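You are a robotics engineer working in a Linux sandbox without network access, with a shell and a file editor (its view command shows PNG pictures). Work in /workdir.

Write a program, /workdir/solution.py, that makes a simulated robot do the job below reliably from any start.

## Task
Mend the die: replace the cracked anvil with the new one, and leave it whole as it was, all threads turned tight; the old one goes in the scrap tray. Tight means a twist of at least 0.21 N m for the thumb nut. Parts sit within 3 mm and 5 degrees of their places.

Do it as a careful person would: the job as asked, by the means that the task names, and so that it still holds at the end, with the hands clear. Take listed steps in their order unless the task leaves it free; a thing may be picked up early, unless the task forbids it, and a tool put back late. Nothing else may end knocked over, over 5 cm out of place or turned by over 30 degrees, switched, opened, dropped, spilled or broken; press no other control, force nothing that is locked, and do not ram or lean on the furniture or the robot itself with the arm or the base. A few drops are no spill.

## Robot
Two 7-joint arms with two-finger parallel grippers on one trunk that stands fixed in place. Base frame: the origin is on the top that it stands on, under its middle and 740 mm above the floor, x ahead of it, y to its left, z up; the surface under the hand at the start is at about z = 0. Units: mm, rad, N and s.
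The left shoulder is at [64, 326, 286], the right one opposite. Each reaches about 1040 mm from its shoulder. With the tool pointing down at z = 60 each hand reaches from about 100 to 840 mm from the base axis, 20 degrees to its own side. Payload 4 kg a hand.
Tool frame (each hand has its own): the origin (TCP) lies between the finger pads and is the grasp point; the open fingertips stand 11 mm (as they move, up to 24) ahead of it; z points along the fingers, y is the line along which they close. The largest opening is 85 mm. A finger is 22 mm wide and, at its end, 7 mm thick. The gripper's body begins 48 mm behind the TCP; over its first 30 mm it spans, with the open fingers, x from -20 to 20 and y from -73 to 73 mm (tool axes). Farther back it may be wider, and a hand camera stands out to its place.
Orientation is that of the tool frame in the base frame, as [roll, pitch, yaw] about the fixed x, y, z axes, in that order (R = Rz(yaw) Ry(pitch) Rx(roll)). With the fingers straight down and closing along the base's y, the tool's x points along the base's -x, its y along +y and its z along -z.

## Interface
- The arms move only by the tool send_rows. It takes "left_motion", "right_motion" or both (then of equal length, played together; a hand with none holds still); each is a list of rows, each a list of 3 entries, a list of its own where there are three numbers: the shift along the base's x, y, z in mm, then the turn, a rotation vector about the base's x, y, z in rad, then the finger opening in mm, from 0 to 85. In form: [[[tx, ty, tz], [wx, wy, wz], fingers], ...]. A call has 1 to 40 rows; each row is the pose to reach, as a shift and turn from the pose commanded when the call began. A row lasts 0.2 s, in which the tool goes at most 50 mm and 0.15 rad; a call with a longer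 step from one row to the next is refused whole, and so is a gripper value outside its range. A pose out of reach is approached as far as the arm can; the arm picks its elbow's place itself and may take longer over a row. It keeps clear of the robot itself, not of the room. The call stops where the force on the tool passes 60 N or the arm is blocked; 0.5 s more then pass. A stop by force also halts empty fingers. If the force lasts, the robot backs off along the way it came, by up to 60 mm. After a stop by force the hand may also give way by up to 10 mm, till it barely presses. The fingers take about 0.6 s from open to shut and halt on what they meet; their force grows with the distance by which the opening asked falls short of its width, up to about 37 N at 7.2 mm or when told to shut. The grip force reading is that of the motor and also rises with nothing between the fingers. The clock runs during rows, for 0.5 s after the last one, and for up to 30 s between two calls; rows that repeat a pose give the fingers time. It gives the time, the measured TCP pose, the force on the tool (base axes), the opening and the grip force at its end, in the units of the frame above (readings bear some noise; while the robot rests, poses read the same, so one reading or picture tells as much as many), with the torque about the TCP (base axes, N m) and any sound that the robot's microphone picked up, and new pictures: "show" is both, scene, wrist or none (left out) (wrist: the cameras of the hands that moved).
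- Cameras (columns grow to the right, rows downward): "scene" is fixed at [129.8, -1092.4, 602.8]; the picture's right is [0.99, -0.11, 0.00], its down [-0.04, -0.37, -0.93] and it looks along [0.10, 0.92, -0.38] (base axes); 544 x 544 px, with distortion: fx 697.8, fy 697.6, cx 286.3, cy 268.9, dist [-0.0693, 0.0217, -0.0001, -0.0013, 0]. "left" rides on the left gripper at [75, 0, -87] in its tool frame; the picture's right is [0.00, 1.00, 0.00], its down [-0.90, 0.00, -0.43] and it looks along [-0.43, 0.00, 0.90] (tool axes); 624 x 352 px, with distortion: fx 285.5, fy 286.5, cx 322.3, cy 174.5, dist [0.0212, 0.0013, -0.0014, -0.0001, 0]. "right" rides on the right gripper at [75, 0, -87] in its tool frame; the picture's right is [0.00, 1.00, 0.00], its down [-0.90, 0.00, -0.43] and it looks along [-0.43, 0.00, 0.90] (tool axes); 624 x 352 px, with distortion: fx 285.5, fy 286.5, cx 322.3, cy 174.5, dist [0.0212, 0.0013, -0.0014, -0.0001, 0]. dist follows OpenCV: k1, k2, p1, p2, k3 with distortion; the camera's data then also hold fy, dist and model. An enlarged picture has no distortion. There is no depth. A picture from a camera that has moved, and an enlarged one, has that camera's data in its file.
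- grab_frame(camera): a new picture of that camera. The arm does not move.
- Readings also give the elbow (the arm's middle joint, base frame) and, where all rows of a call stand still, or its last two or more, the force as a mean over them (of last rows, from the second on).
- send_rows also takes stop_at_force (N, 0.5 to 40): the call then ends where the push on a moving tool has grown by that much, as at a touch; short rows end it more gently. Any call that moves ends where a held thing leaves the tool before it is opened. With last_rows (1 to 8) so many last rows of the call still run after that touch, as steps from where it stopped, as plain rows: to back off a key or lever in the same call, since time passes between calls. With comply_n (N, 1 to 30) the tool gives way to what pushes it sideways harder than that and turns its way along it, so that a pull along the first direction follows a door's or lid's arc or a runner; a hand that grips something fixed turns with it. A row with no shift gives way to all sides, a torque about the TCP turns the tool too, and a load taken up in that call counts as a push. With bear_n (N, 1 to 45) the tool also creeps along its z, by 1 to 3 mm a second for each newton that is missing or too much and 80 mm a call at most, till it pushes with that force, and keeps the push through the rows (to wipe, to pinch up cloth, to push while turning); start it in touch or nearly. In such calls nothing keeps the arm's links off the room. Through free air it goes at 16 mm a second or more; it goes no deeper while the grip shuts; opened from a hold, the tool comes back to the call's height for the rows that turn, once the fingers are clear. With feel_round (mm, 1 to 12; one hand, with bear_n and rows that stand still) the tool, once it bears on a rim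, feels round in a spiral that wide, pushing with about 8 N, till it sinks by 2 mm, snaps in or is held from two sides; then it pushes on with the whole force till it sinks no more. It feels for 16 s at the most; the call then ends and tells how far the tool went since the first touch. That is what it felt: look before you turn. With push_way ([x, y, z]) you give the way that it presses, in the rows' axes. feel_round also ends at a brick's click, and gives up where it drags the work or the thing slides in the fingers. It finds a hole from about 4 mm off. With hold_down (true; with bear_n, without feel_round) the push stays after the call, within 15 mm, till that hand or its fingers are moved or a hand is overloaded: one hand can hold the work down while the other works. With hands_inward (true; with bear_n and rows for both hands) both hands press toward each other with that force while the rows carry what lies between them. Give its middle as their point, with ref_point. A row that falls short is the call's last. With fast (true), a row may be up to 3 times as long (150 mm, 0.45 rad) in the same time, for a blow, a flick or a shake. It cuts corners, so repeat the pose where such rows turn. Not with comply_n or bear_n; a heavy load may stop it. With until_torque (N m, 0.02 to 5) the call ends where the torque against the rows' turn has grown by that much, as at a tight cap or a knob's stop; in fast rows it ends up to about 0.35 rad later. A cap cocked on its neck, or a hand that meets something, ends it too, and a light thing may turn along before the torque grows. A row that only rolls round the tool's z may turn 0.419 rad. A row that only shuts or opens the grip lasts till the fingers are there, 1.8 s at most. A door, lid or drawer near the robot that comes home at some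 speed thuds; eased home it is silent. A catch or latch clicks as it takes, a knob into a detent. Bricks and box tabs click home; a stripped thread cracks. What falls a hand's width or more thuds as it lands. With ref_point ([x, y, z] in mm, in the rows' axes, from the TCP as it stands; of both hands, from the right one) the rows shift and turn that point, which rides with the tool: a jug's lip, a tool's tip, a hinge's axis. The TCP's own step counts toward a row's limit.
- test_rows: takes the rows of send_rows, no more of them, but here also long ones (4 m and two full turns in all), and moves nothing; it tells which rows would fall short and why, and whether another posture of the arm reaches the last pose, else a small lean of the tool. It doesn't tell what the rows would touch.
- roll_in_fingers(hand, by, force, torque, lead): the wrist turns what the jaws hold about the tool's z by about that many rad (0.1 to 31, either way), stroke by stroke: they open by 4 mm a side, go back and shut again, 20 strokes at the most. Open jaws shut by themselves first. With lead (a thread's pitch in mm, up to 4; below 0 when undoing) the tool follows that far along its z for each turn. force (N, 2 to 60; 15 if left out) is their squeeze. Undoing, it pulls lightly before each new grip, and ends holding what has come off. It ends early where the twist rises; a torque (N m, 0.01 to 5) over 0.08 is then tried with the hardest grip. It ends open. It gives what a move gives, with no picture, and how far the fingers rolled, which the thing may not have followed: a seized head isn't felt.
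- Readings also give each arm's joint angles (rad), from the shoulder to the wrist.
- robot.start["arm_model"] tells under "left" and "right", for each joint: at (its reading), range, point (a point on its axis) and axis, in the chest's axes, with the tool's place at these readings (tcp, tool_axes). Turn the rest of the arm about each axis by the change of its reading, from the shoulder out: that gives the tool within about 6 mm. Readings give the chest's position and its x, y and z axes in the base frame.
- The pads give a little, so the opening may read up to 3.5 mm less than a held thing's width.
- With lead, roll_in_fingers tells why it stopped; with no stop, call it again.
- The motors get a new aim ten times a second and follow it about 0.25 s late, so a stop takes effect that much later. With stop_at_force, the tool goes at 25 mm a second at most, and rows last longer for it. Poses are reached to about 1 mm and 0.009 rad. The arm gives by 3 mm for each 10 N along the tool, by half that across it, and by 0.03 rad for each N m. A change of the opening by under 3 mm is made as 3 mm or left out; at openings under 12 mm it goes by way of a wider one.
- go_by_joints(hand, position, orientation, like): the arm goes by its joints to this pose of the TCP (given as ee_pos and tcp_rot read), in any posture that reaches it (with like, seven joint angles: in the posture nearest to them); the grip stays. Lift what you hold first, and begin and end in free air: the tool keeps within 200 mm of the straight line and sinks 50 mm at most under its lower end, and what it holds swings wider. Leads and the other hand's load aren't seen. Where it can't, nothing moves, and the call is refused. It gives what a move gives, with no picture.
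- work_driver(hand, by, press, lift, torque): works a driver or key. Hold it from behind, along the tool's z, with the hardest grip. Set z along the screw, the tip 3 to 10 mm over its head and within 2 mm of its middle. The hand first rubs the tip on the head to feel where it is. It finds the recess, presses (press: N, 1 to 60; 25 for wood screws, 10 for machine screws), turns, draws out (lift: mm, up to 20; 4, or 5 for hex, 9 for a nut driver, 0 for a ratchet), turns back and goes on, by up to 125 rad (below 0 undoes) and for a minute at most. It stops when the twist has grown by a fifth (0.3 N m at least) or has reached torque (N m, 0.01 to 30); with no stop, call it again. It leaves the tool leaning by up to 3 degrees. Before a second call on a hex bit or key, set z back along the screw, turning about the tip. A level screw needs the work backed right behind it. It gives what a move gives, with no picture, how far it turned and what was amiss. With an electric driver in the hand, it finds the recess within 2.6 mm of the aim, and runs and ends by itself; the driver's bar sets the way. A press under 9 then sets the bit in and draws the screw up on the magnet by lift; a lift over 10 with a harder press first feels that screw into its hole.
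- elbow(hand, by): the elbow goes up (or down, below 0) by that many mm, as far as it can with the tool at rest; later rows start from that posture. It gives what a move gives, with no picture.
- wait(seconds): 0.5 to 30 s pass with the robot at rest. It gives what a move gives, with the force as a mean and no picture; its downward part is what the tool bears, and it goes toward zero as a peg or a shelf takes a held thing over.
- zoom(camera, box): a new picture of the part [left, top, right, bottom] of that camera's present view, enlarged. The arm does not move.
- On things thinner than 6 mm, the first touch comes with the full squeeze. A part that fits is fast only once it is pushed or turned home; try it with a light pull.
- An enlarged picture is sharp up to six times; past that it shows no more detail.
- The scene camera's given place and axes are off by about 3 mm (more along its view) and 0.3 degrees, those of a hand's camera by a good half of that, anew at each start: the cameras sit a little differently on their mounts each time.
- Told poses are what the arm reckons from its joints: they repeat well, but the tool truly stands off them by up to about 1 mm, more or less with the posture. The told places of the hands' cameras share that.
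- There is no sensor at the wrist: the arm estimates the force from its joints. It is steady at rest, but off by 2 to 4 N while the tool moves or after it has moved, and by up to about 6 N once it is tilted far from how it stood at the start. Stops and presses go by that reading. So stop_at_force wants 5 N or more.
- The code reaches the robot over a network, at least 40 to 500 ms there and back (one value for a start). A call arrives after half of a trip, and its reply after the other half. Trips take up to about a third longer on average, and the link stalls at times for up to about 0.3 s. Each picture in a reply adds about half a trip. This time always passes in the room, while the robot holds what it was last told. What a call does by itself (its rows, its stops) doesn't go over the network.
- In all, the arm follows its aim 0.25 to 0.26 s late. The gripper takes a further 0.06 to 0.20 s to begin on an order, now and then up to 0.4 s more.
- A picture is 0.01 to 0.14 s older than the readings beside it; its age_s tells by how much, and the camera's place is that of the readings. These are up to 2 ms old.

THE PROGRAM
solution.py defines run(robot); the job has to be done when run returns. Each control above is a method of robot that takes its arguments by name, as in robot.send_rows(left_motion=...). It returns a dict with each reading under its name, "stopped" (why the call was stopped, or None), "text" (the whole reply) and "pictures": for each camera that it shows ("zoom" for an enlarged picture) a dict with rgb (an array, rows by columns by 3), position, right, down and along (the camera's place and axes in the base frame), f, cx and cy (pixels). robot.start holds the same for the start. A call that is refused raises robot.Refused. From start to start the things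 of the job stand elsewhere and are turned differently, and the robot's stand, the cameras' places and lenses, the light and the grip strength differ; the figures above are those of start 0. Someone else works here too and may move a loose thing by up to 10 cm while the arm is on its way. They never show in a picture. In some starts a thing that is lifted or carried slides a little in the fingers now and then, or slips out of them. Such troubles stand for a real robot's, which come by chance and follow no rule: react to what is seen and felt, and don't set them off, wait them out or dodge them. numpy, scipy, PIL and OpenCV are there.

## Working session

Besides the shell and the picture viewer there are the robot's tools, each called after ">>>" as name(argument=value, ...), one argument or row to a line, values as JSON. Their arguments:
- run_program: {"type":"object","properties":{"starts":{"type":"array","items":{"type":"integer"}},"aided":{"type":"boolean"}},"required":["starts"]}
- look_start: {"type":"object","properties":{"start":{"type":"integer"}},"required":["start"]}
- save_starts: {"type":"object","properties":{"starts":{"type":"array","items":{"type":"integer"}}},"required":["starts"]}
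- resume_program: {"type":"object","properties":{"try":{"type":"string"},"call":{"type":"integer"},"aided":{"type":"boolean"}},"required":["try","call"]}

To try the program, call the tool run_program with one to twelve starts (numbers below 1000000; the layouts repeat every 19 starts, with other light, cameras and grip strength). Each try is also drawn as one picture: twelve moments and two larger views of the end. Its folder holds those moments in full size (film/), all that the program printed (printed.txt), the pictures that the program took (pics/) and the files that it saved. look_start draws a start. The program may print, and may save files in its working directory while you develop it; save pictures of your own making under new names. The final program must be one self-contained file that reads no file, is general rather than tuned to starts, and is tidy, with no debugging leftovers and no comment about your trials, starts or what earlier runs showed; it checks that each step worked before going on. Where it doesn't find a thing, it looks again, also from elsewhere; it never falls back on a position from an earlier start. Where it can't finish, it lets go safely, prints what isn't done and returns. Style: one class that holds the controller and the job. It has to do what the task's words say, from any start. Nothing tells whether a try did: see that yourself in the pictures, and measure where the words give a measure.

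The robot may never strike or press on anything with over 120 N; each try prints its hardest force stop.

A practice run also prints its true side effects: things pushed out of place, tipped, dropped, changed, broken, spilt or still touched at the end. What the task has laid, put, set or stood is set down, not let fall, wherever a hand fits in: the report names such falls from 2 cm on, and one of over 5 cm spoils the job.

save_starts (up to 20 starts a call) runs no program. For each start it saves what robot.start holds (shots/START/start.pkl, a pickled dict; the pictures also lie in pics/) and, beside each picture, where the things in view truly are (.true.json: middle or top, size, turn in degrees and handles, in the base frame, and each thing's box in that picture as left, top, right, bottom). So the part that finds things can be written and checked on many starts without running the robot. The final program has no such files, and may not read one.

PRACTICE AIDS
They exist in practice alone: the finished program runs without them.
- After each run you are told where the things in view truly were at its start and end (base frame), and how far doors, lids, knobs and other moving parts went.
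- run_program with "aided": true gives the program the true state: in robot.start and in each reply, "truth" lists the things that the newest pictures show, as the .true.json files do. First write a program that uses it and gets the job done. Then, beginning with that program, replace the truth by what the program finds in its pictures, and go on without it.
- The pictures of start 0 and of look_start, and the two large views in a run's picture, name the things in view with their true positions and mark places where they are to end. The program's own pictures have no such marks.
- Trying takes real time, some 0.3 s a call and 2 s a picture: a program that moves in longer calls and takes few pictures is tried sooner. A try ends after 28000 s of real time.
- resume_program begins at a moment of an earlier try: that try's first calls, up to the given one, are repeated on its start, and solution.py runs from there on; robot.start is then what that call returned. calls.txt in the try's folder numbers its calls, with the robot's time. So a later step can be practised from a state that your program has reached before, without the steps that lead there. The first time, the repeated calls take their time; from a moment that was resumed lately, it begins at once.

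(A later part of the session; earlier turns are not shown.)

>>> run_program(
  starts=[29,30,31,33,34,35,36,37],
  aided=true,
)

```text
start 29: the program ran to its end; ended at 40 s after 17 calls; force stops 0; side effects: none; picture: runs/011_start29/film.png
truly, at the start (base frame, mm): die shoe middle [228.0, 95.0, 50.0], turned -81.0 degrees; anvil middle [91.0, 11.0, 14.0], turned 18.0 degrees; stripper plate middle [228.0, 95.0, 37.0], turned -81.0 degrees; die spring middle [218.0, 156.0, 56.0], turned -81.0 degrees; die spring middle [238.0, 34.0, 56.0], turned -81.0 degrees; punch plate middle [228.0, 95.0, 71.0], turned -81.0 degrees; thumb nut middle [218.0, 156.0, 94.0], turned -81.0 degrees; thumb nut middle [238.0, 34.0, 94.0], turned -81.0 degrees; cracked anvil middle [228.0, 95.0, 29.0], turned -81.0 degrees; scrap tray inside top [106.0, -159.0, 4.0], turned 67.0 degrees; die leaflet middle [499.0, 122.0, 133.0], turned -99.0 degrees; card block middle [320.0, 500.0, 7.0], turned -178.0 degrees; scrap tray middle [106.0, -159.0, 14.0], turned 67.0 degrees; stripper rest middle [145.0, 320.0, 6.0], turned -90.0 degrees
truly, at the end (base frame, mm): die shoe middle [228.0, 95.0, 50.0], turned -81.0 degrees; anvil middle [91.0, 11.0, 14.0], turned 18.0 degrees; stripper plate middle [228.0, 95.0, 37.0], turned -81.0 degrees; die spring middle [218.0, 156.0, 56.0], turned -81.0 degrees; die spring middle [238.0, 34.0, 56.0], turned -81.0 degrees; punch plate middle [228.0, 95.0, 71.0], turned -81.0 degrees; thumb nut middle [218.0, 156.0, 94.0], turned -81.0 degrees; thumb nut middle [238.0, 34.0, 94.0], turned -81.0 degrees; cracked anvil middle [228.0, 95.0, 29.0], turned -81.0 degrees; scrap tray inside top [106.0, -159.0,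 4.0], turned 67.0 degrees; die leaflet middle [499.0, 122.0, 133.0], turned -99.0 degrees

start 30: the program ran to its end; ended at 34 s after 17 calls; force stops 0; side effects: none; picture: runs/011_start30/film.png
truly, at the start (base frame, mm): die shoe middle [510.0, 95.0, 50.0], turned -101.0 degrees; anvil middle [392.0, 80.0, 14.0], turned -43.0 degrees; stripper plate middle [510.0, 95.0, 37.0], turned -101.0 degrees; die spring middle [521.0, 156.0, 56.0], turned -101.0 degrees; die spring middle [498.0, 34.0, 56.0], turned -101.0 degrees; punch plate middle [510.0, 95.0, 71.0], turned -101.0 degrees; thumb nut middle [521.0, 156.0, 94.0], turned -101.0 degrees; thumb nut middle [498.0, 34.0, 94.0], turned -101.0 degrees; cracked anvil middle [510.0, 95.0, 29.0], turned -101.0 degrees; scrap tray inside top [179.0, 121.0, 4.0], turned 140.0 degrees; die leaflet middle [570.0, -222.0, 133.0], turned -170.0 degrees; scrap tray middle [179.0, 121.0, 14.0], turned 140.0 degrees
truly, at the end (base frame, mm): die shoe middle [510.0, 95.0, 50.0], turned -101.0 degrees; anvil middle [392.0, 80.0, 14.0], turned -43.0 degrees; stripper plate middle [510.0, 95.0, 37.0], turned -101.0 degrees; die spring middle [521.0, 156.0, 56.0], turned -101.0 degrees; die spring middle [498.0, 34.0, 56.0], turned -101.0 degrees; punch plate middle [510.0, 95.0, 71.0], turned -101.0 degrees; thumb nut middle [521.0, 156.0, 94.0], turned -101.0 degrees; thumb nut middle [498.0, 34.0, 94.0], turned -101.0 degrees; cracked anvil middle [510.0, 95.0, 29.0], turned -101.0 degrees; scrap tray inside top [179.0, 121.0, 4.0], turned 140.0 degrees; die leaflet middle [570.0, -222.0, 133.0], turned -170.0 degrees

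start 31: the program ran to its end; ended at 31 s after 17 calls; force stops 0; side effects: none; picture: runs/011_start31/film.png
truly, at the start (base frame, mm): die shoe middle [418.0, -200.0, 50.0], turned 49.0 degrees; anvil middle [650.0, -34.0, 14.0], turned 15.0 degrees; stripper plate middle [418.0, -200.0, 37.0], turned 49.0 degrees; die spring middle [377.0, -247.0, 56.0], turned 49.0 degrees; die spring middle [459.0, -154.0, 56.0], turned 49.0 degrees; punch plate middle [418.0, -200.0, 71.0], turned 49.0 degrees; thumb nut middle [377.0, -247.0, 94.0], turned 49.0 degrees; thumb nut middle [459.0, -154.0, 94.0], turned 49.0 degrees; cracked anvil middle [418.0, -200.0, 29.0], turned 49.0 degrees; scrap tray inside top [385.0, 28.0, 4.0], turned 57.0 degrees; stripper rest middle [455.0, -370.0, 6.0], turned 90.0 degrees; scrap tray middle [385.0, 28.0, 14.0], turned 57.0 degrees; die leaflet middle [177.0, -52.0, 133.0], turned 86.0 degrees
truly, at the end (base frame, mm): die shoe middle [418.0, -200.0, 50.0], turned 49.0 degrees; anvil middle [650.0, -34.0, 14.0], turned 15.0 degrees; stripper plate middle [418.0, -200.0, 37.0], turned 49.0 degrees; die spring middle [377.0, -247.0, 56.0], turned 49.0 degrees; die spring middle [459.0, -154.0, 56.0], turned 49.0 degrees; punch plate middle [418.0, -200.0, 71.0], turned 49.0 degrees; thumb nut middle [377.0, -247.0, 94.0], turned 49.0 degrees; thumb nut middle [459.0, -154.0, 94.0], turned 49.0 degrees; cracked anvil middle [418.0, -200.0, 29.0], turned 49.0 degrees; scrap tray inside top [385.0, 28.0, 4.0], turned 57.0 degrees

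start 33: the program ran to its end; ended at 43 s after 17 calls; force stops 0; side effects: none; picture: runs/011_start33/film.png
truly, at the start (base frame, mm): die shoe middle [295.0, -59.0, 50.0], turned 93.0 degrees; anvil middle [463.0, -196.0, 14.0], turned 131.0 degrees; stripper plate middle [295.0, -59.0, 37.0], turned 93.0 degrees; die spring middle [298.0, -121.0, 56.0], turned 93.0 degrees; die spring middle [292.0, 3.0, 56.0], turned 93.0 degrees; punch plate middle [295.0, -59.0, 71.0], turned 93.0 degrees; thumb nut middle [298.0, -121.0, 94.0], turned 93.0 degrees; thumb nut middle [292.0, 3.0, 94.0], turned 93.0 degrees; cracked anvil middle [295.0, -59.0, 29.0], turned 93.0 degrees; scrap tray inside top [538.0, 31.0, 4.0], turned 29.0 degrees; scrap tray middle [538.0, 31.0, 14.0], turned 29.0 degrees; die leaflet middle [223.0, 183.0, 133.0], turned 46.0 degrees; stripper rest middle [166.0, -265.0, 6.0], turned 45.0 degrees
truly, at the end (base frame, mm): die shoe middle [295.0, -59.0, 50.0], turned 93.0 degrees; anvil middle [463.0, -196.0, 14.0], turned 131.0 degrees; stripper plate middle [295.0, -59.0, 37.0], turned 93.0 degrees; die spring middle [298.0, -121.0, 56.0], turned 93.0 degrees; die spring middle [292.0, 3.0, 56.0], turned 93.0 degrees; punch plate middle [295.0, -59.0, 71.0], turned 93.0 degrees; thumb nut middle [298.0, -121.0, 94.0], turned 93.0 degrees; thumb nut middle [292.0, 3.0, 94.0], turned 93.0 degrees; cracked anvil middle [295.0, -59.0, 29.0], turned 93.0 degrees; scrap tray inside top [538.0, 31.0, 4.0], turned 29.0 degrees

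start 34: the program ran to its end; ended at 44 s after 17 calls; force stops 0; side effects: none; picture: runs/011_start34/film.png
truly, at the start (base frame, mm): die shoe middle [558.0, -17.0, 50.0], turned 107.0 degrees; anvil middle [422.0, 169.0, 14.0], turned -119.0 degrees; stripper plate middle [558.0, -17.0, 37.0], turned 107.0 degrees; die spring middle [577.0, -76.0, 56.0], turned 107.0 degrees; die spring middle [540.0, 42.0, 56.0], turned 107.0 degrees; punch plate middle [558.0, -17.0, 71.0], turned 107.0 degrees; thumb nut middle [577.0, -76.0, 94.0], turned 107.0 degrees; thumb nut middle [540.0, 42.0, 94.0], turned 107.0 degrees; cracked anvil middle [558.0, -17.0, 29.0], turned 107.0 degrees; scrap tray inside top [560.0, 286.0, 4.0], turned 98.0 degrees; die leaflet middle [292.0, -96.0, 133.0], turned 89.0 degrees; stripper rest middle [505.0, -220.0, 6.0], turned 90.0 degrees; card block middle [330.0, -400.0, 7.0], turned 2.0 degrees; scrap tray middle [560.0, 286.0, 14.0], turned 98.0 degrees
truly, at the end (base frame, mm): die shoe middle [558.0, -17.0, 50.0], turned 107.0 degrees; anvil middle [422.0, 169.0, 14.0], turned -119.0 degrees; stripper plate middle [558.0, -17.0, 37.0], turned 107.0 degrees; die spring middle [577.0, -76.0, 56.0], turned 107.0 degrees; die spring middle [540.0, 42.0, 56.0], turned 107.0 degrees; punch plate middle [558.0, -17.0, 71.0], turned 107.0 degrees; thumb nut middle [577.0, -76.0, 94.0], turned 107.0 degrees; thumb nut middle [540.0, 42.0, 94.0], turned 107.0 degrees; cracked anvil middle [558.0, -17.0, 29.0], turned 107.0 degrees; scrap tray inside top [560.0, 286.0, 4.0], turned 98.0 degrees

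start 35: the program ran to its end; ended at 42 s after 17 calls; force stops 0; side effects: none; picture: runs/011_start35/film.png
truly, at the start (base frame, mm): die shoe middle [572.0, -116.0, 50.0], turned -71.0 degrees; anvil middle [728.0, -190.0, 14.0], turned -66.0 degrees; stripper plate middle [572.0, -116.0, 37.0], turned -71.0 degrees; die spring middle [551.0, -58.0, 56.0], turned -71.0 degrees; die spring middle [592.0, -175.0, 56.0], turned -71.0 degrees; punch plate middle [572.0, -116.0, 71.0], turned -71.0 degrees; thumb nut middle [551.0, -58.0, 94.0], turned -71.0 degrees; thumb nut middle [592.0, -175.0, 94.0], turned -71.0 degrees; cracked anvil middle [572.0, -116.0, 29.0], turned -71.0 degrees; scrap tray inside top [912.0, -155.0, 4.0], turned 93.0 degrees; die leaflet middle [603.0, 225.0, 133.0], turned -19.0 degrees; card block middle [250.0, 70.0, 7.0], turned -88.0 degrees; stripper rest middle [430.0, -105.0, 6.0], turned 0.0 degrees
truly, at the end (base frame, mm): die shoe middle [572.0, -116.0, 50.0], turned -71.0 degrees; anvil middle [728.0, -190.0, 14.0], turned -66.0 degrees; stripper plate middle [572.0, -116.0, 37.0], turned -71.0 degrees; die spring middle [551.0, -58.0, 56.0], turned -71.0 degrees; die spring middle [592.0, -175.0, 56.0], turned -71.0 degrees; punch plate middle [572.0, -116.0, 71.0], turned -71.0 degrees; thumb nut middle [551.0, -58.0, 94.0], turned -71.0 degrees; thumb nut middle [592.0, -175.0, 94.0], turned -71.0 degrees; cracked anvil middle [572.0, -116.0, 29.0], turned -71.0 degrees; scrap tray inside top [912.0, -155.0, 4.0], turned 93.0 degrees; die leaflet middle [603.0, 225.0, 133.0], turned -19.0 degrees

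start 36: the program ran to its end; ended at 40 s after 17 calls; force stops 0; side effects: none; picture: runs/011_start36/film.png
truly, at the start (base frame, mm): die shoe middle [632.0, 7.0, 50.0], turned 24.0 degrees; anvil middle [712.0, -248.0, 14.0], turned 135.0 degrees; stripper plate middle [632.0, 7.0, 37.0], turned 24.0 degrees; die spring middle [575.0, -18.0, 56.0], turned 24.0 degrees; die spring middle [689.0, 32.0, 56.0], turned 24.0 degrees; punch plate middle [632.0, 7.0, 71.0], turned 24.0 degrees; thumb nut middle [575.0, -18.0, 94.0], turned 24.0 degrees; thumb nut middle [689.0, 32.0, 94.0], turned 24.0 degrees; cracked anvil middle [632.0, 7.0, 29.0], turned 24.0 degrees; scrap tray inside top [856.0, -133.0, 4.0], turned -118.0 degrees; stripper rest middle [430.0, -105.0, 6.0], turned 0.0 degrees; die leaflet middle [704.0, 251.0, 133.0], turned 3.0 degrees; card block middle [250.0, 70.0, 7.0], turned -88.0 degrees
truly, at the end (base frame, mm): die shoe middle [632.0, 7.0, 50.0], turned 24.0 degrees; anvil middle [712.0, -248.0, 14.0], turned 135.0 degrees; stripper plate middle [632.0, 7.0, 37.0], turned 24.0 degrees; die spring middle [575.0, -18.0, 56.0], turned 24.0 degrees; die spring middle [689.0, 32.0, 56.0], turned 24.0 degrees; punch plate middle [632.0, 7.0, 71.0], turned 24.0 degrees; thumb nut middle [575.0, -18.0, 94.0], turned 24.0 degrees; thumb nut middle [689.0, 32.0, 94.0], turned 24.0 degrees; cracked anvil middle [632.0, 7.0, 29.0], turned 24.0 degrees; scrap tray inside top [856.0, -133.0, 4.0], turned -118.0 degrees

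start 37: the program ran to its end; ended at 40 s after 17 calls; force stops 0; side effects: none; picture: runs/011_start37/film.png
truly, at the start (base frame, mm): die shoe middle [418.0, -82.0, 50.0], turned 125.0 degrees; anvil middle [627.0, -48.0, 14.0], turned -54.0 degrees; stripper plate middle [418.0, -82.0, 37.0], turned 125.0 degrees; die spring middle [454.0, -133.0, 56.0], turned 125.0 degrees; die spring middle [383.0, -31.0, 56.0], turned 125.0 degrees; punch plate middle [418.0, -82.0, 71.0], turned 125.0 degrees; thumb nut middle [454.0, -133.0, 94.0], turned 125.0 degrees; thumb nut middle [383.0, -31.0, 94.0], turned 125.0 degrees; cracked anvil middle [418.0, -82.0, 29.0], turned 125.0 degrees; scrap tray inside top [546.0, 138.0, 4.0], turned 88.0 degrees; stripper rest middle [505.0, -270.0, 6.0], turned 90.0 degrees; die leaflet middle [203.0, -34.0, 133.0], turned 88.0 degrees; card block middle [330.0, -450.0, 7.0], turned 2.0 degrees; scrap tray middle [546.0, 138.0, 14.0], turned 88.0 degrees
truly, at the end (base frame, mm): die shoe middle [418.0, -82.0, 50.0], turned 125.0 degrees; anvil middle [627.0, -48.0, 14.0], turned -54.0 degrees; stripper plate middle [418.0, -82.0, 37.0], turned 125.0 degrees; die spring middle [454.0, -133.0, 56.0], turned 125.0 degrees; die spring middle [383.0, -31.0, 56.0], turned 125.0 degrees; punch plate middle [418.0, -82.0, 71.0], turned 125.0 degrees; thumb nut middle [454.0, -133.0, 94.0], turned 125.0 degrees; thumb nut middle [383.0, -31.0, 94.0], turned 125.0 degrees; cracked anvil middle [418.0, -82.0, 29.0], turned 125.0 degrees; scrap tray inside top [546.0, 138.0, 4.0], turned 88.0 degrees
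```

```bash
cd /workdir; ls; cat dev/base.py; wc -l dev/*
```

```text
dev
pics
runs
shots
solution.py
start0
import numpy as np, cv2, pickle, time
from scipy.spatial.transform import Rotation as Rot
def down(yaw):
    return Rot.from_euler('xyz',[np.pi,0,yaw]).as_matrix()
def wrap(a): return (a+np.pi)%(2*np.pi)-np.pi
class B:
    def __init__(s,robot,hand='right'):
        s.r=robot; s.last=robot.start; s.h=hand; s.truth=robot.start.get('truth')
        if s.h+'_ee_pos' not in s.last: s.last=robot.wait(seconds=0.5)
        s.sync(); s.g=min(85,s.gap())
    def sync(s): s.cp=s.pos(); s.cR=s.R()
    def pos(s): return np.array(s.last[s.h+'_ee_pos'])
    def R(s): return Rot.from_euler('xyz',s.last[s.h+'_tcp_rot']).as_matrix()
    def yaw(s): return s.last[s.h+'_tcp_rot'][2]
    def q7(s): return s.last[s.h+'_joint angles'][6]
    def gap(s): return s.last[s.h+'_finger_gap']
    def call(s,name,quiet=False,**k):
        r=getattr(s.r,name)(**k)
        if s.h+'_ee_pos' in r: s.last=r
        if r.get('truth'): s.truth=r['truth']
        if not quiet:
            h=s.h
            extra=[l[:110] for l in r['text'].split('\n') if not l.startswith(('left','right','chest','time_s'))]
            if h+'_ee_pos' in r: print(name[:4],r['time_s'],r[h+'_ee_pos'],r[h+'_tcp_rot'],'F',r[h+'_ft_force'],'T',r[h+'_ft_torque'][2],'g',r[h+'_finger_gap'],r[h+'_finger_force'],'q',r[h+'_joint angles'][2::2],*extra)
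            else: print(name,extra)
        if name not in('send_rows','grab_frame','zoom','wait','test_rows'): s.sync()
        return r
    def move(s,p=None,yaw=None,g=None,step=40,d=None,dyaw=None,hold=0,R=None,rstep=0.14,**k):
        if g is not None: s.g=g
        dp=np.zeros(3) if p is None else np.array(p)-s.cp
        if d is not None: dp=np.array(d,float)
        w=np.zeros(3)
        if yaw is not None:
            az=np.arctan2((s.cp+dp)[1]-(330 if s.h=='left' else -330),(s.cp+dp)[0]-60)
            az0=np.arctan2(s.cp[1]-(330 if s.h=='left' else -330),s.cp[0]-60)
            y0=np.arctan2(s.cR[1,0],s.cR[0,0])
            u0=s.q7()+wrap(y0-az0-s.q7())
            dyaw=wrap(yaw-az)-u0+wrap(az-az0)
            if abs(dyaw)<3: R=down(yaw); dyaw=None
        if R is not None: w=Rot.from_matrix(R@s.cR.T).as_rotvec()
        if dyaw is not None: w=-s.cR[:,2]*dyaw
        n=int(max(1,np.ceil(np.linalg.norm(dp)/step),np.ceil(np.linalg.norm(w)/rstep)))
        rows=[[list(dp*(i+1)/n),list(w*(i+1)/n),s.g] for i in range(n)]
        rows+=[rows[-1]]*hold
        r=s.call('send_rows',**{s.h+'_motion':rows},**k)
        if r['stopped'] or 'bear_n' in k or 'comply_n' in k: s.sync()
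        else: s.cp=s.cp+dp; s.cR=Rot.from_rotvec(w).as_matrix()@s.cR
        return r
    def grab(s,cam=None): return s.call('grab_frame',quiet=True,camera=cam or s.h)
    def zoom(s,box,cam=None): return s.call('zoom',quiet=True,camera=cam or s.h,box=list(map(int,box)))
    def things(s,name=None):
        return [x for x in s.truth if name is None or x['name']==name]
    def show(s,*names):
        print('    ',*[(t['name'][-6:],[int(v) for v in t.get('centre',t.get('top'))],int(t['yaw']),t.get('tilt')) for t in s.things() if not names or t['name'] in names])
   54 dev/base.py
   32 dev/e.py
   25 dev/m1.py
   58 dev/meas.py
   21 dev/mont.py
   11 dev/pk.py
  201 total
```

```bash
cd /workdir; cat dev/meas.py; cat dev/m1.py; cat solution.py | tail -60; cat dev/mont.py dev/pk.py; ls runs runs/008_start1 shots/1
```

```text
import numpy as np, cv2, pickle
from scipy.spatial.transform import Rotation as Rot
from scipy.optimize import least_squares
RUN='/workdir/runs/008_start1/'
def load(n,k): 
    d=pickle.load(open(RUN+n+'.pkl','rb')); p=d['pics'][k]; p['tool']=(d['R'],d['pos']); return p
def cam(p,dl):
    R=np.c_[p['right'],p['down'],p['along']]
    return R@Rot.from_rotvec(dl[3:]/1000).as_matrix(), p['position']+R@dl[:3]
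def proj(p,dl,P):
    R,t=cam(p,dl); q=(P-t)@R
    return np.c_[p['f']*q[:,0]/q[:,2]+p['cx'],p.get('fy',p['f'])*q[:,1]/q[:,2]+p['cy']]
def back(p,dl,uv,z):
    R,t=cam(p,dl); uv=np.atleast_2d(uv); d=np.c_[(uv[:,0]-p['cx'])/p['f'],(uv[:,1]-p['cy'])/p['f'],np.ones(len(uv))]@R.T
    return t+d*((z-t[2])/d[:,2])[:,None]
def rect(a,b,z,n=24):
    s=(np.arange(n)+.5)/n*2-1; s=s*.96; o=np.ones(n)
    P=np.r_[np.c_[a*s,b*o,z*o],np.c_[a*s,-b*o,z*o],np.c_[a*o,b*s,z*o],np.c_[-a*o,b*s,z*o]]
    T=np.r_[np.tile([1,0,0],(2*n,1)),np.tile([0,1,0],(2*n,1))]; return P,T*1.
def circ(x,r,z,n=32,y=0):
    a=np.arange(n)*2*np.pi/n
    return np.c_[x+r*np.cos(a),y+r*np.sin(a),z+0*a],np.c_[-np.sin(a),np.cos(a),0*a]
def search(p,uv,nr,r,thr=5):
    s=np.arange(-r-2,r+2.01,.5); t=np.c_[-nr[:,1],nr[:,0]]; im=p['rgb'].astype(np.float32); pr=0
    for k in (-1.5,0,1.5):
        m=(uv+k*t)[:,None]+s[None,:,None]*nr[:,None]; pr=pr+cv2.remap(im,m.astype(np.float32),None,cv2.INTER_LINEAR,borderMode=cv2.BORDER_REPLICATE)/3
    g=np.linalg.norm(pr[:,4:]-pr[:,:-4],axis=2)/2; s=s[2:-2]
    w=g*np.exp(-.5*(s/r)**2); w[:,:1]=0; w[:,-1:]=0; w[:,1:-1]*=(g[:,1:-1]>=g[:,2:])&(g[:,1:-1]>=g[:,:-2]); k=w.argmax(1).clip(1,len(s)-2); i=np.arange(len(uv))
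    a,b,c=g[i,k-1],g[i,k],g[i,k+1]; d=s[k]+.25*(a-c)/np.minimum(a-2*b+c,-1e-6)
    ok=(w.max(1)>thr)&(uv[:,0]>5)&(uv[:,0]<618)&(uv[:,1]>5)&(uv[:,1]<346)
    return d,ok
def solve(items,par,free,ranges=(10,6,3,2),prior={}):
    # items: (pic, fn(par)->(P,T) world)
    par=dict(par)
    def dl(q): return np.array([q[k] for k in ('dx','dy','dz','rx','ry','rz')])
    for r in ranges:
        obs=[]
        for p,fn in items:
            P,T=fn(par); uv=proj(p,dl(par),P); t=proj(p,dl(par),P+.1*T)-uv; t/=np.linalg.norm(t,axis=1)[:,None]; nr=np.c_[t[:,1],-t[:,0]]
            d,ok=search(p,uv,nr,r); obs.append((uv+d[:,None]*nr,nr,ok))
        def res(x,split=False):
            q=dict(par); q.update(zip(free,x))
            o=[((proj(p,dl(q),fn(q)[0])-m)*nr).sum(1)[ok] for (p,fn),(m,nr,ok) in zip(items,obs)]
            return o if split else np.concatenate(o+[[ (q[k]-v[0])/v[1] for k,v in prior.items()]])
        x=least_squares(res,[par[k] for k in free],loss='cauchy',f_scale=r/6).x; par.update(zip(free,x))
    return par,[(len(o),round(float(np.median(np.abs(o))),2)) for o in res(x,True)]
def place(parts,x,y,z,yaw):
    R=Rot.from_euler('z',yaw,degrees=True).as_matrix()
    return np.concatenate([a for a,b in parts])@R.T+[x,y,z],np.concatenate([b for a,b in parts])@R.T
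def draw(items,par,out='/tmp/a.png',cols=2):
    dl=np.array([par[k] for k in ('dx','dy','dz','rx','ry','rz')]); ims=[]
    for p,fn in items:
        im=p['rgb'].copy()
        for u,v in proj(p,dl,fn(par)[0]):
            if 0<=u<623 and 0<=v<351: im[int(round(v)),int(round(u))]=(255,0,255)
        ims.append(im)
    while len(ims)%cols: ims.append(ims[0]*0)
    cv2.imwrite(out,np.vstack([np.hstack(ims[k:k+cols]) for k in range(0,len(ims),cols)])[...,::-1])
from meas import *
par=dict(dx=0,dy=0,dz=0,rx=0,ry=0,rz=0,x=540,y=-40.8,z=0,yaw=67,nr=14.6,sx=62,br=4.3)
def whole(q): return place([rect(78,25,86),circ(q['sx'],q['nr'],102),circ(-q['sx'],q['nr'],102)],q['x'],q['y'],q['z'],q['yaw'])
items=[(load(f'whole{k}',1),whole) for k in range(4)]
for p,_ in items[:1]: print({k:v for k,v in p.items() if k!='rgb'})
pr={k:(0,2) for k in('dx','dy','dz')}; pr.update({k:(0,3) for k in('rx','ry','rz')}); pr['z']=(0,.5)
par,r=solve(items,par,['dx','dy','dz','rx','ry','rz','x','y','z','yaw','nr','sx'],prior=pr)
print({k:round(float(v),2) for k,v in par.items()},r)
for it in items:
    q,r=solve([it],par,['x','y','z','yaw'],ranges=(3,2)); print([round(float(q[k]),2) for k in('x','y','z','yaw')],r)
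pickle.dump(par,open('/tmp/par.pkl','wb'))
def W(q,parts): return place(parts,q['x'],q['y'],q['z'],q['yaw'])
def sub(names,fn,p0,free,ranges=(8,4,2)):
    q=dict(par); q.update(p0); it=[(load(*n),fn) for n in names]
    q,r=solve(it,q,free,ranges=ranges); print(names[0],{k:round(float(q[k]),2) for k in free},r); return q,it
sub([('nonuts0',1),('nonuts1',1)],lambda q:W(q,[rect(78,25,86),circ(q['sx'],q['h'],86),circ(-q['sx'],q['h'],86)]),dict(h=6.5),['x','y','z','yaw','sx','h'])
sub([('nosprings0',1),('nosprings1',1)],lambda q:W(q,[rect(78,25,40),rect(q['a'],q['b'],40)]),dict(a=15.5,b=11.5),['x','y','z','yaw','a','b'])
sub([('empty0',1),('empty1',1),('pocket',1)],lambda q:W(q,[rect(90,48,24),rect(q['a'],q['b'],24)]),dict(a=23.5,b=17.5),['x','y','z','yaw','a','b'])
sub([('pocket',1)],lambda q:W(q,[rect(q['a'],q['b'],24)]),dict(a=23.5,b=17.5),['x','y','yaw','b'])
sub([('nostrip0',1),('nostrip1',1)],lambda q:W(q,[rect(23,17,34),rect(q['a'],q['b'],43)]),dict(a=14,b=10),['x','y','z','yaw','a','b'])
sub([('empty0',1),('nostrip0',1),('nonuts0',1),('nosprings0',1),('nopunch1',1)],lambda q:W(q,[circ(q['sx'],q['h'],101),circ(-q['sx'],q['h'],101)]),dict(h=3.2),['x','y','z','yaw','h'],ranges=(3,2,2))
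sub([('tablespring1',1)],lambda q:W(q,[circ(0,11,32),circ(0,q['h'],32)]),dict(h=7,x=410,y=-290),['x','y','z','h'],ranges=(14,8,4,2))
sub([('tablenut1',1)],lambda q:W(q,[circ(0,q['nr'],16),circ(0,q['h'],16)]),dict(h=4.3,x=431,y=-221),['x','y','nr','h'],ranges=(14,8,4,2))
sub([('tablestrip',1),('tablestrip',0)],lambda q:W(q,[rect(78,25,20),circ(q['sx'],q['h'],20),circ(-q['sx'],q['h'],20)]),dict(h=6.5,x=505,y=-270,yaw=90),['x','y','z','yaw','h'])
sub([('tablepunch',1),('tablepunch',0)],lambda q:W(q,[rect(78,25,30),circ(q['sx'],q['h'],30),circ(-q['sx'],q['h'],30)]),dict(h=6.5,x=640,y=-200),['x','y','z','yaw','h','sx'])
        return r
    def move(s,p=None,yaw=None,g=None,step=40,d=None,dyaw=None,hold=0,R=None,rstep=0.14,**k):
        if g is not None: s.g=g
        dp=np.zeros(3) if p is None else np.array(p)-s.cp
        if d is not None: dp=np.array(d,float)
        w=np.zeros(3)
        if yaw is not None:
            az=np.arctan2((s.cp+dp)[1]-(330 if s.h=='left' else -330),(s.cp+dp)[0]-60)
            az0=np.arctan2(s.cp[1]-(330 if s.h=='left' else -330),s.cp[0]-60)
            y0=np.arctan2(s.cR[1,0],s.cR[0,0])
            u0=s.q7()+wrap(y0-az0-s.q7())
            dyaw=wrap(yaw-az)-u0+wrap(az-az0)
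            if abs(dyaw)<3: R=down(yaw); dyaw=None
        if R is not None: w=Rot.from_matrix(R@s.cR.T).as_rotvec()
        if dyaw is not None: w=-s.cR[:,2]*dyaw
        n=int(max(1,np.ceil(np.linalg.norm(dp)/step),np.ceil(np.linalg.norm(w)/rstep)))
        rows=[[list(dp*(i+1)/n),list(w*(i+1)/n),s.g] for i in range(n)]
        rows+=[rows[-1]]*hold
        r=s.call('send_rows',**{s.h+'_motion':rows},**k)
        if r['stopped'] or 'bear_n' in k or 'comply_n' in k: s.sync()
        else: s.cp=s.cp+dp; s.cR=Rot.from_rotvec(w).as_matrix()@s.cR
        return r
    def grab(s,cam=None): return s.call('grab_frame',quiet=True,camera=cam or s.h)
    def zoom(s,box,cam=None): return s.call('zoom',quiet=True,camera=cam or s.h,box=list(map(int,box)))
    def things(s,name=None):
        return [x for x in s.truth if name is None or x['name']==name]
    def show(s,*names):
        print('    ',*[(t['name'][-6:],[int(v) for v in t.get('centre',t.get('top'))],int(t['yaw']),t.get('tilt')) for t in s.things() if not names or t['name'] in names])
def run(robot):
    out={}
    last=robot.start
    def rise():
        rows={}
        for h in('left','right'):
            dz=420-last[h+'_ee_pos'][2]
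            rows[h+'_motion']=[[[0,0,dz*(i+1)/5],[0,0,0],85] for i in range(5)]
        return robot.send_rows(**rows)
    last=rise()
    views=[]; allt=[]
    def look(h,r):
        p=robot.zoom(camera=h,box=[0,0,624,352])['pictures']['zoom']
        p['hand']=h; p['pos']=r[h+'_ee_pos']; p['rot']=r[h+'_tcp_rot']; views.append(p); allt.extend(robot.grab_frame(camera=h)['truth'])
    def go(h,x,y,z,yaw):
        s=1 if h=='right' else -1
        az=np.arctan2(y+330*s,x-60)
        r=robot.go_by_joints(hand=h,position=[x,y,z],orientation=[np.pi,0,yaw],like=[s*az,.3,0,1.3,0,1.6,s*wrap(yaw-az)])
        return r
    order=('right','left') if last['right_ee_pos'][1]+last['left_ee_pos'][1]>0 else ('left','right')
    for h in order[::-1]:
        s=1 if h=='right' else -1
        r=go(h,450,-300*s,460,-s*np.pi/2); 
    for h in order:
        s=1 if h=='right' else -1
        look(h,r)
    for h in order:
        s=1 if h=='right' else -1
        r=robot.send_rows(**{h+'_motion':[[[0,s*250*(i+1)/7,0],[0,0,0],85] for i in range(7)]}); look(h,r)
        r=robot.send_rows(**{h+'_motion':[[[0,-s*250*(i+1)/7,0],[0,0,0],85] for i in range(7)]})
    views.append(robot.zoom(camera='scene',box=[0,0,544,544])['pictures']['zoom'])
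    pickle.dump(dict(views=views,truth=robot.start['truth']+robot.wait(seconds=.5)['truth']+allt),open('survey.pkl','wb'))
import sys,glob
from PIL import Image, ImageDraw
def mont(files,out,cols=2,scale=1.0):
    ims=[Image.open(f).convert('RGB') for f in files]
    ims=[i.resize((int(i.width*scale),int(i.height*scale)),Image.LANCZOS) for i in ims]
    w=max(i.width for i in ims); rows=[ims[k:k+cols] for k in range(0,len(ims),cols)]
    H=sum(max(i.height for i in r) for r in rows)
    W=Image.new('RGB',(w*cols,H)); y=0;n=0
    for r in rows:
        for k,i in enumerate(r):
            ImageDraw.Draw(i).text((3,3),files[n].split('/')[-1][:-4],fill=(255,0,255)); n+=1
            W.paste(i,(k*w,y))
        y+=max(i.height for i in r)
    W.save(out)
if __name__=='__main__':
    run=sorted(glob.glob(f'/workdir/runs/{sys.argv[1]}*'))[-1]
    cols=int(sys.argv[2]); sc=float(sys.argv[3])
    fs=[]
    for a in sys.argv[4:]:
        fs+=sorted(glob.glob(f'{run}/pics/{a}*.png')) if not a.startswith('film') else sorted(glob.glob(f'{run}/{a}*'))
    mont(fs,'/tmp/a.png',cols,sc)
import sys,glob,pickle
from PIL import Image, ImageDraw
run=sorted(glob.glob(f'/workdir/runs/{sys.argv[1]}*'))[-1]; cols=int(sys.argv[2])
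ims=[]
for a in sys.argv[3:]:
    n,k=a.split(':'); d=pickle.load(open(f'{run}/{n}.pkl','rb'))
    for j in k:
        i=Image.fromarray(d['pics'][int(j)]['rgb']); ImageDraw.Draw(i).text((3,3),n+':'+j,fill=(255,0,255)); ims.append(i)
W=Image.new('RGB',(624*cols,352*((len(ims)+cols-1)//cols)))
for k,i in enumerate(ims): W.paste(i,(k%cols*624,k//cols*352))
W.save('/tmp/a.png')
runs:
002_start1
003_start1
004_start1
005_start1
006_start1
007_start1
008_start1
009_start0
009_start13
009_start2
010_start20
010_start22
010_start23
010_start24
010_start25
010_start26
010_start27
010_start28
011_start29
011_start30
011_start31
011_start33
011_start34
011_start35
011_start36
011_start37

runs/008_start1:
calls.txt
empty0.pkl
empty1.pkl
film
film.png
gripold.pkl
grippunch.pkl
gripspring-1.pkl
gripspring1.pkl
gripstrip.pkl
heldnew.pkl
heldnut-1.pkl
heldnut1.pkl
heldold.pkl
heldpunch.pkl
heldspring-1.pkl
heldspring1.pkl
heldstrip.pkl
new0.pkl
nonuts0.pkl
nonuts1.pkl
nopunch0.pkl
nopunch1.pkl
nosprings0.pkl
nosprings1.pkl
nostrip0.pkl
nostrip1.pkl
overpocket.pkl
pics
pocket.pkl
printed.txt
solution.py
tablenut-1.pkl
tablenut1.pkl
tablepunch.pkl
tablespring-1.pkl
tablespring1.pkl
tablestrip.pkl
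tray.pkl
whole0.pkl
whole1.pkl
whole2.pkl
whole3.pkl

shots/1:
pics
start.pkl
```

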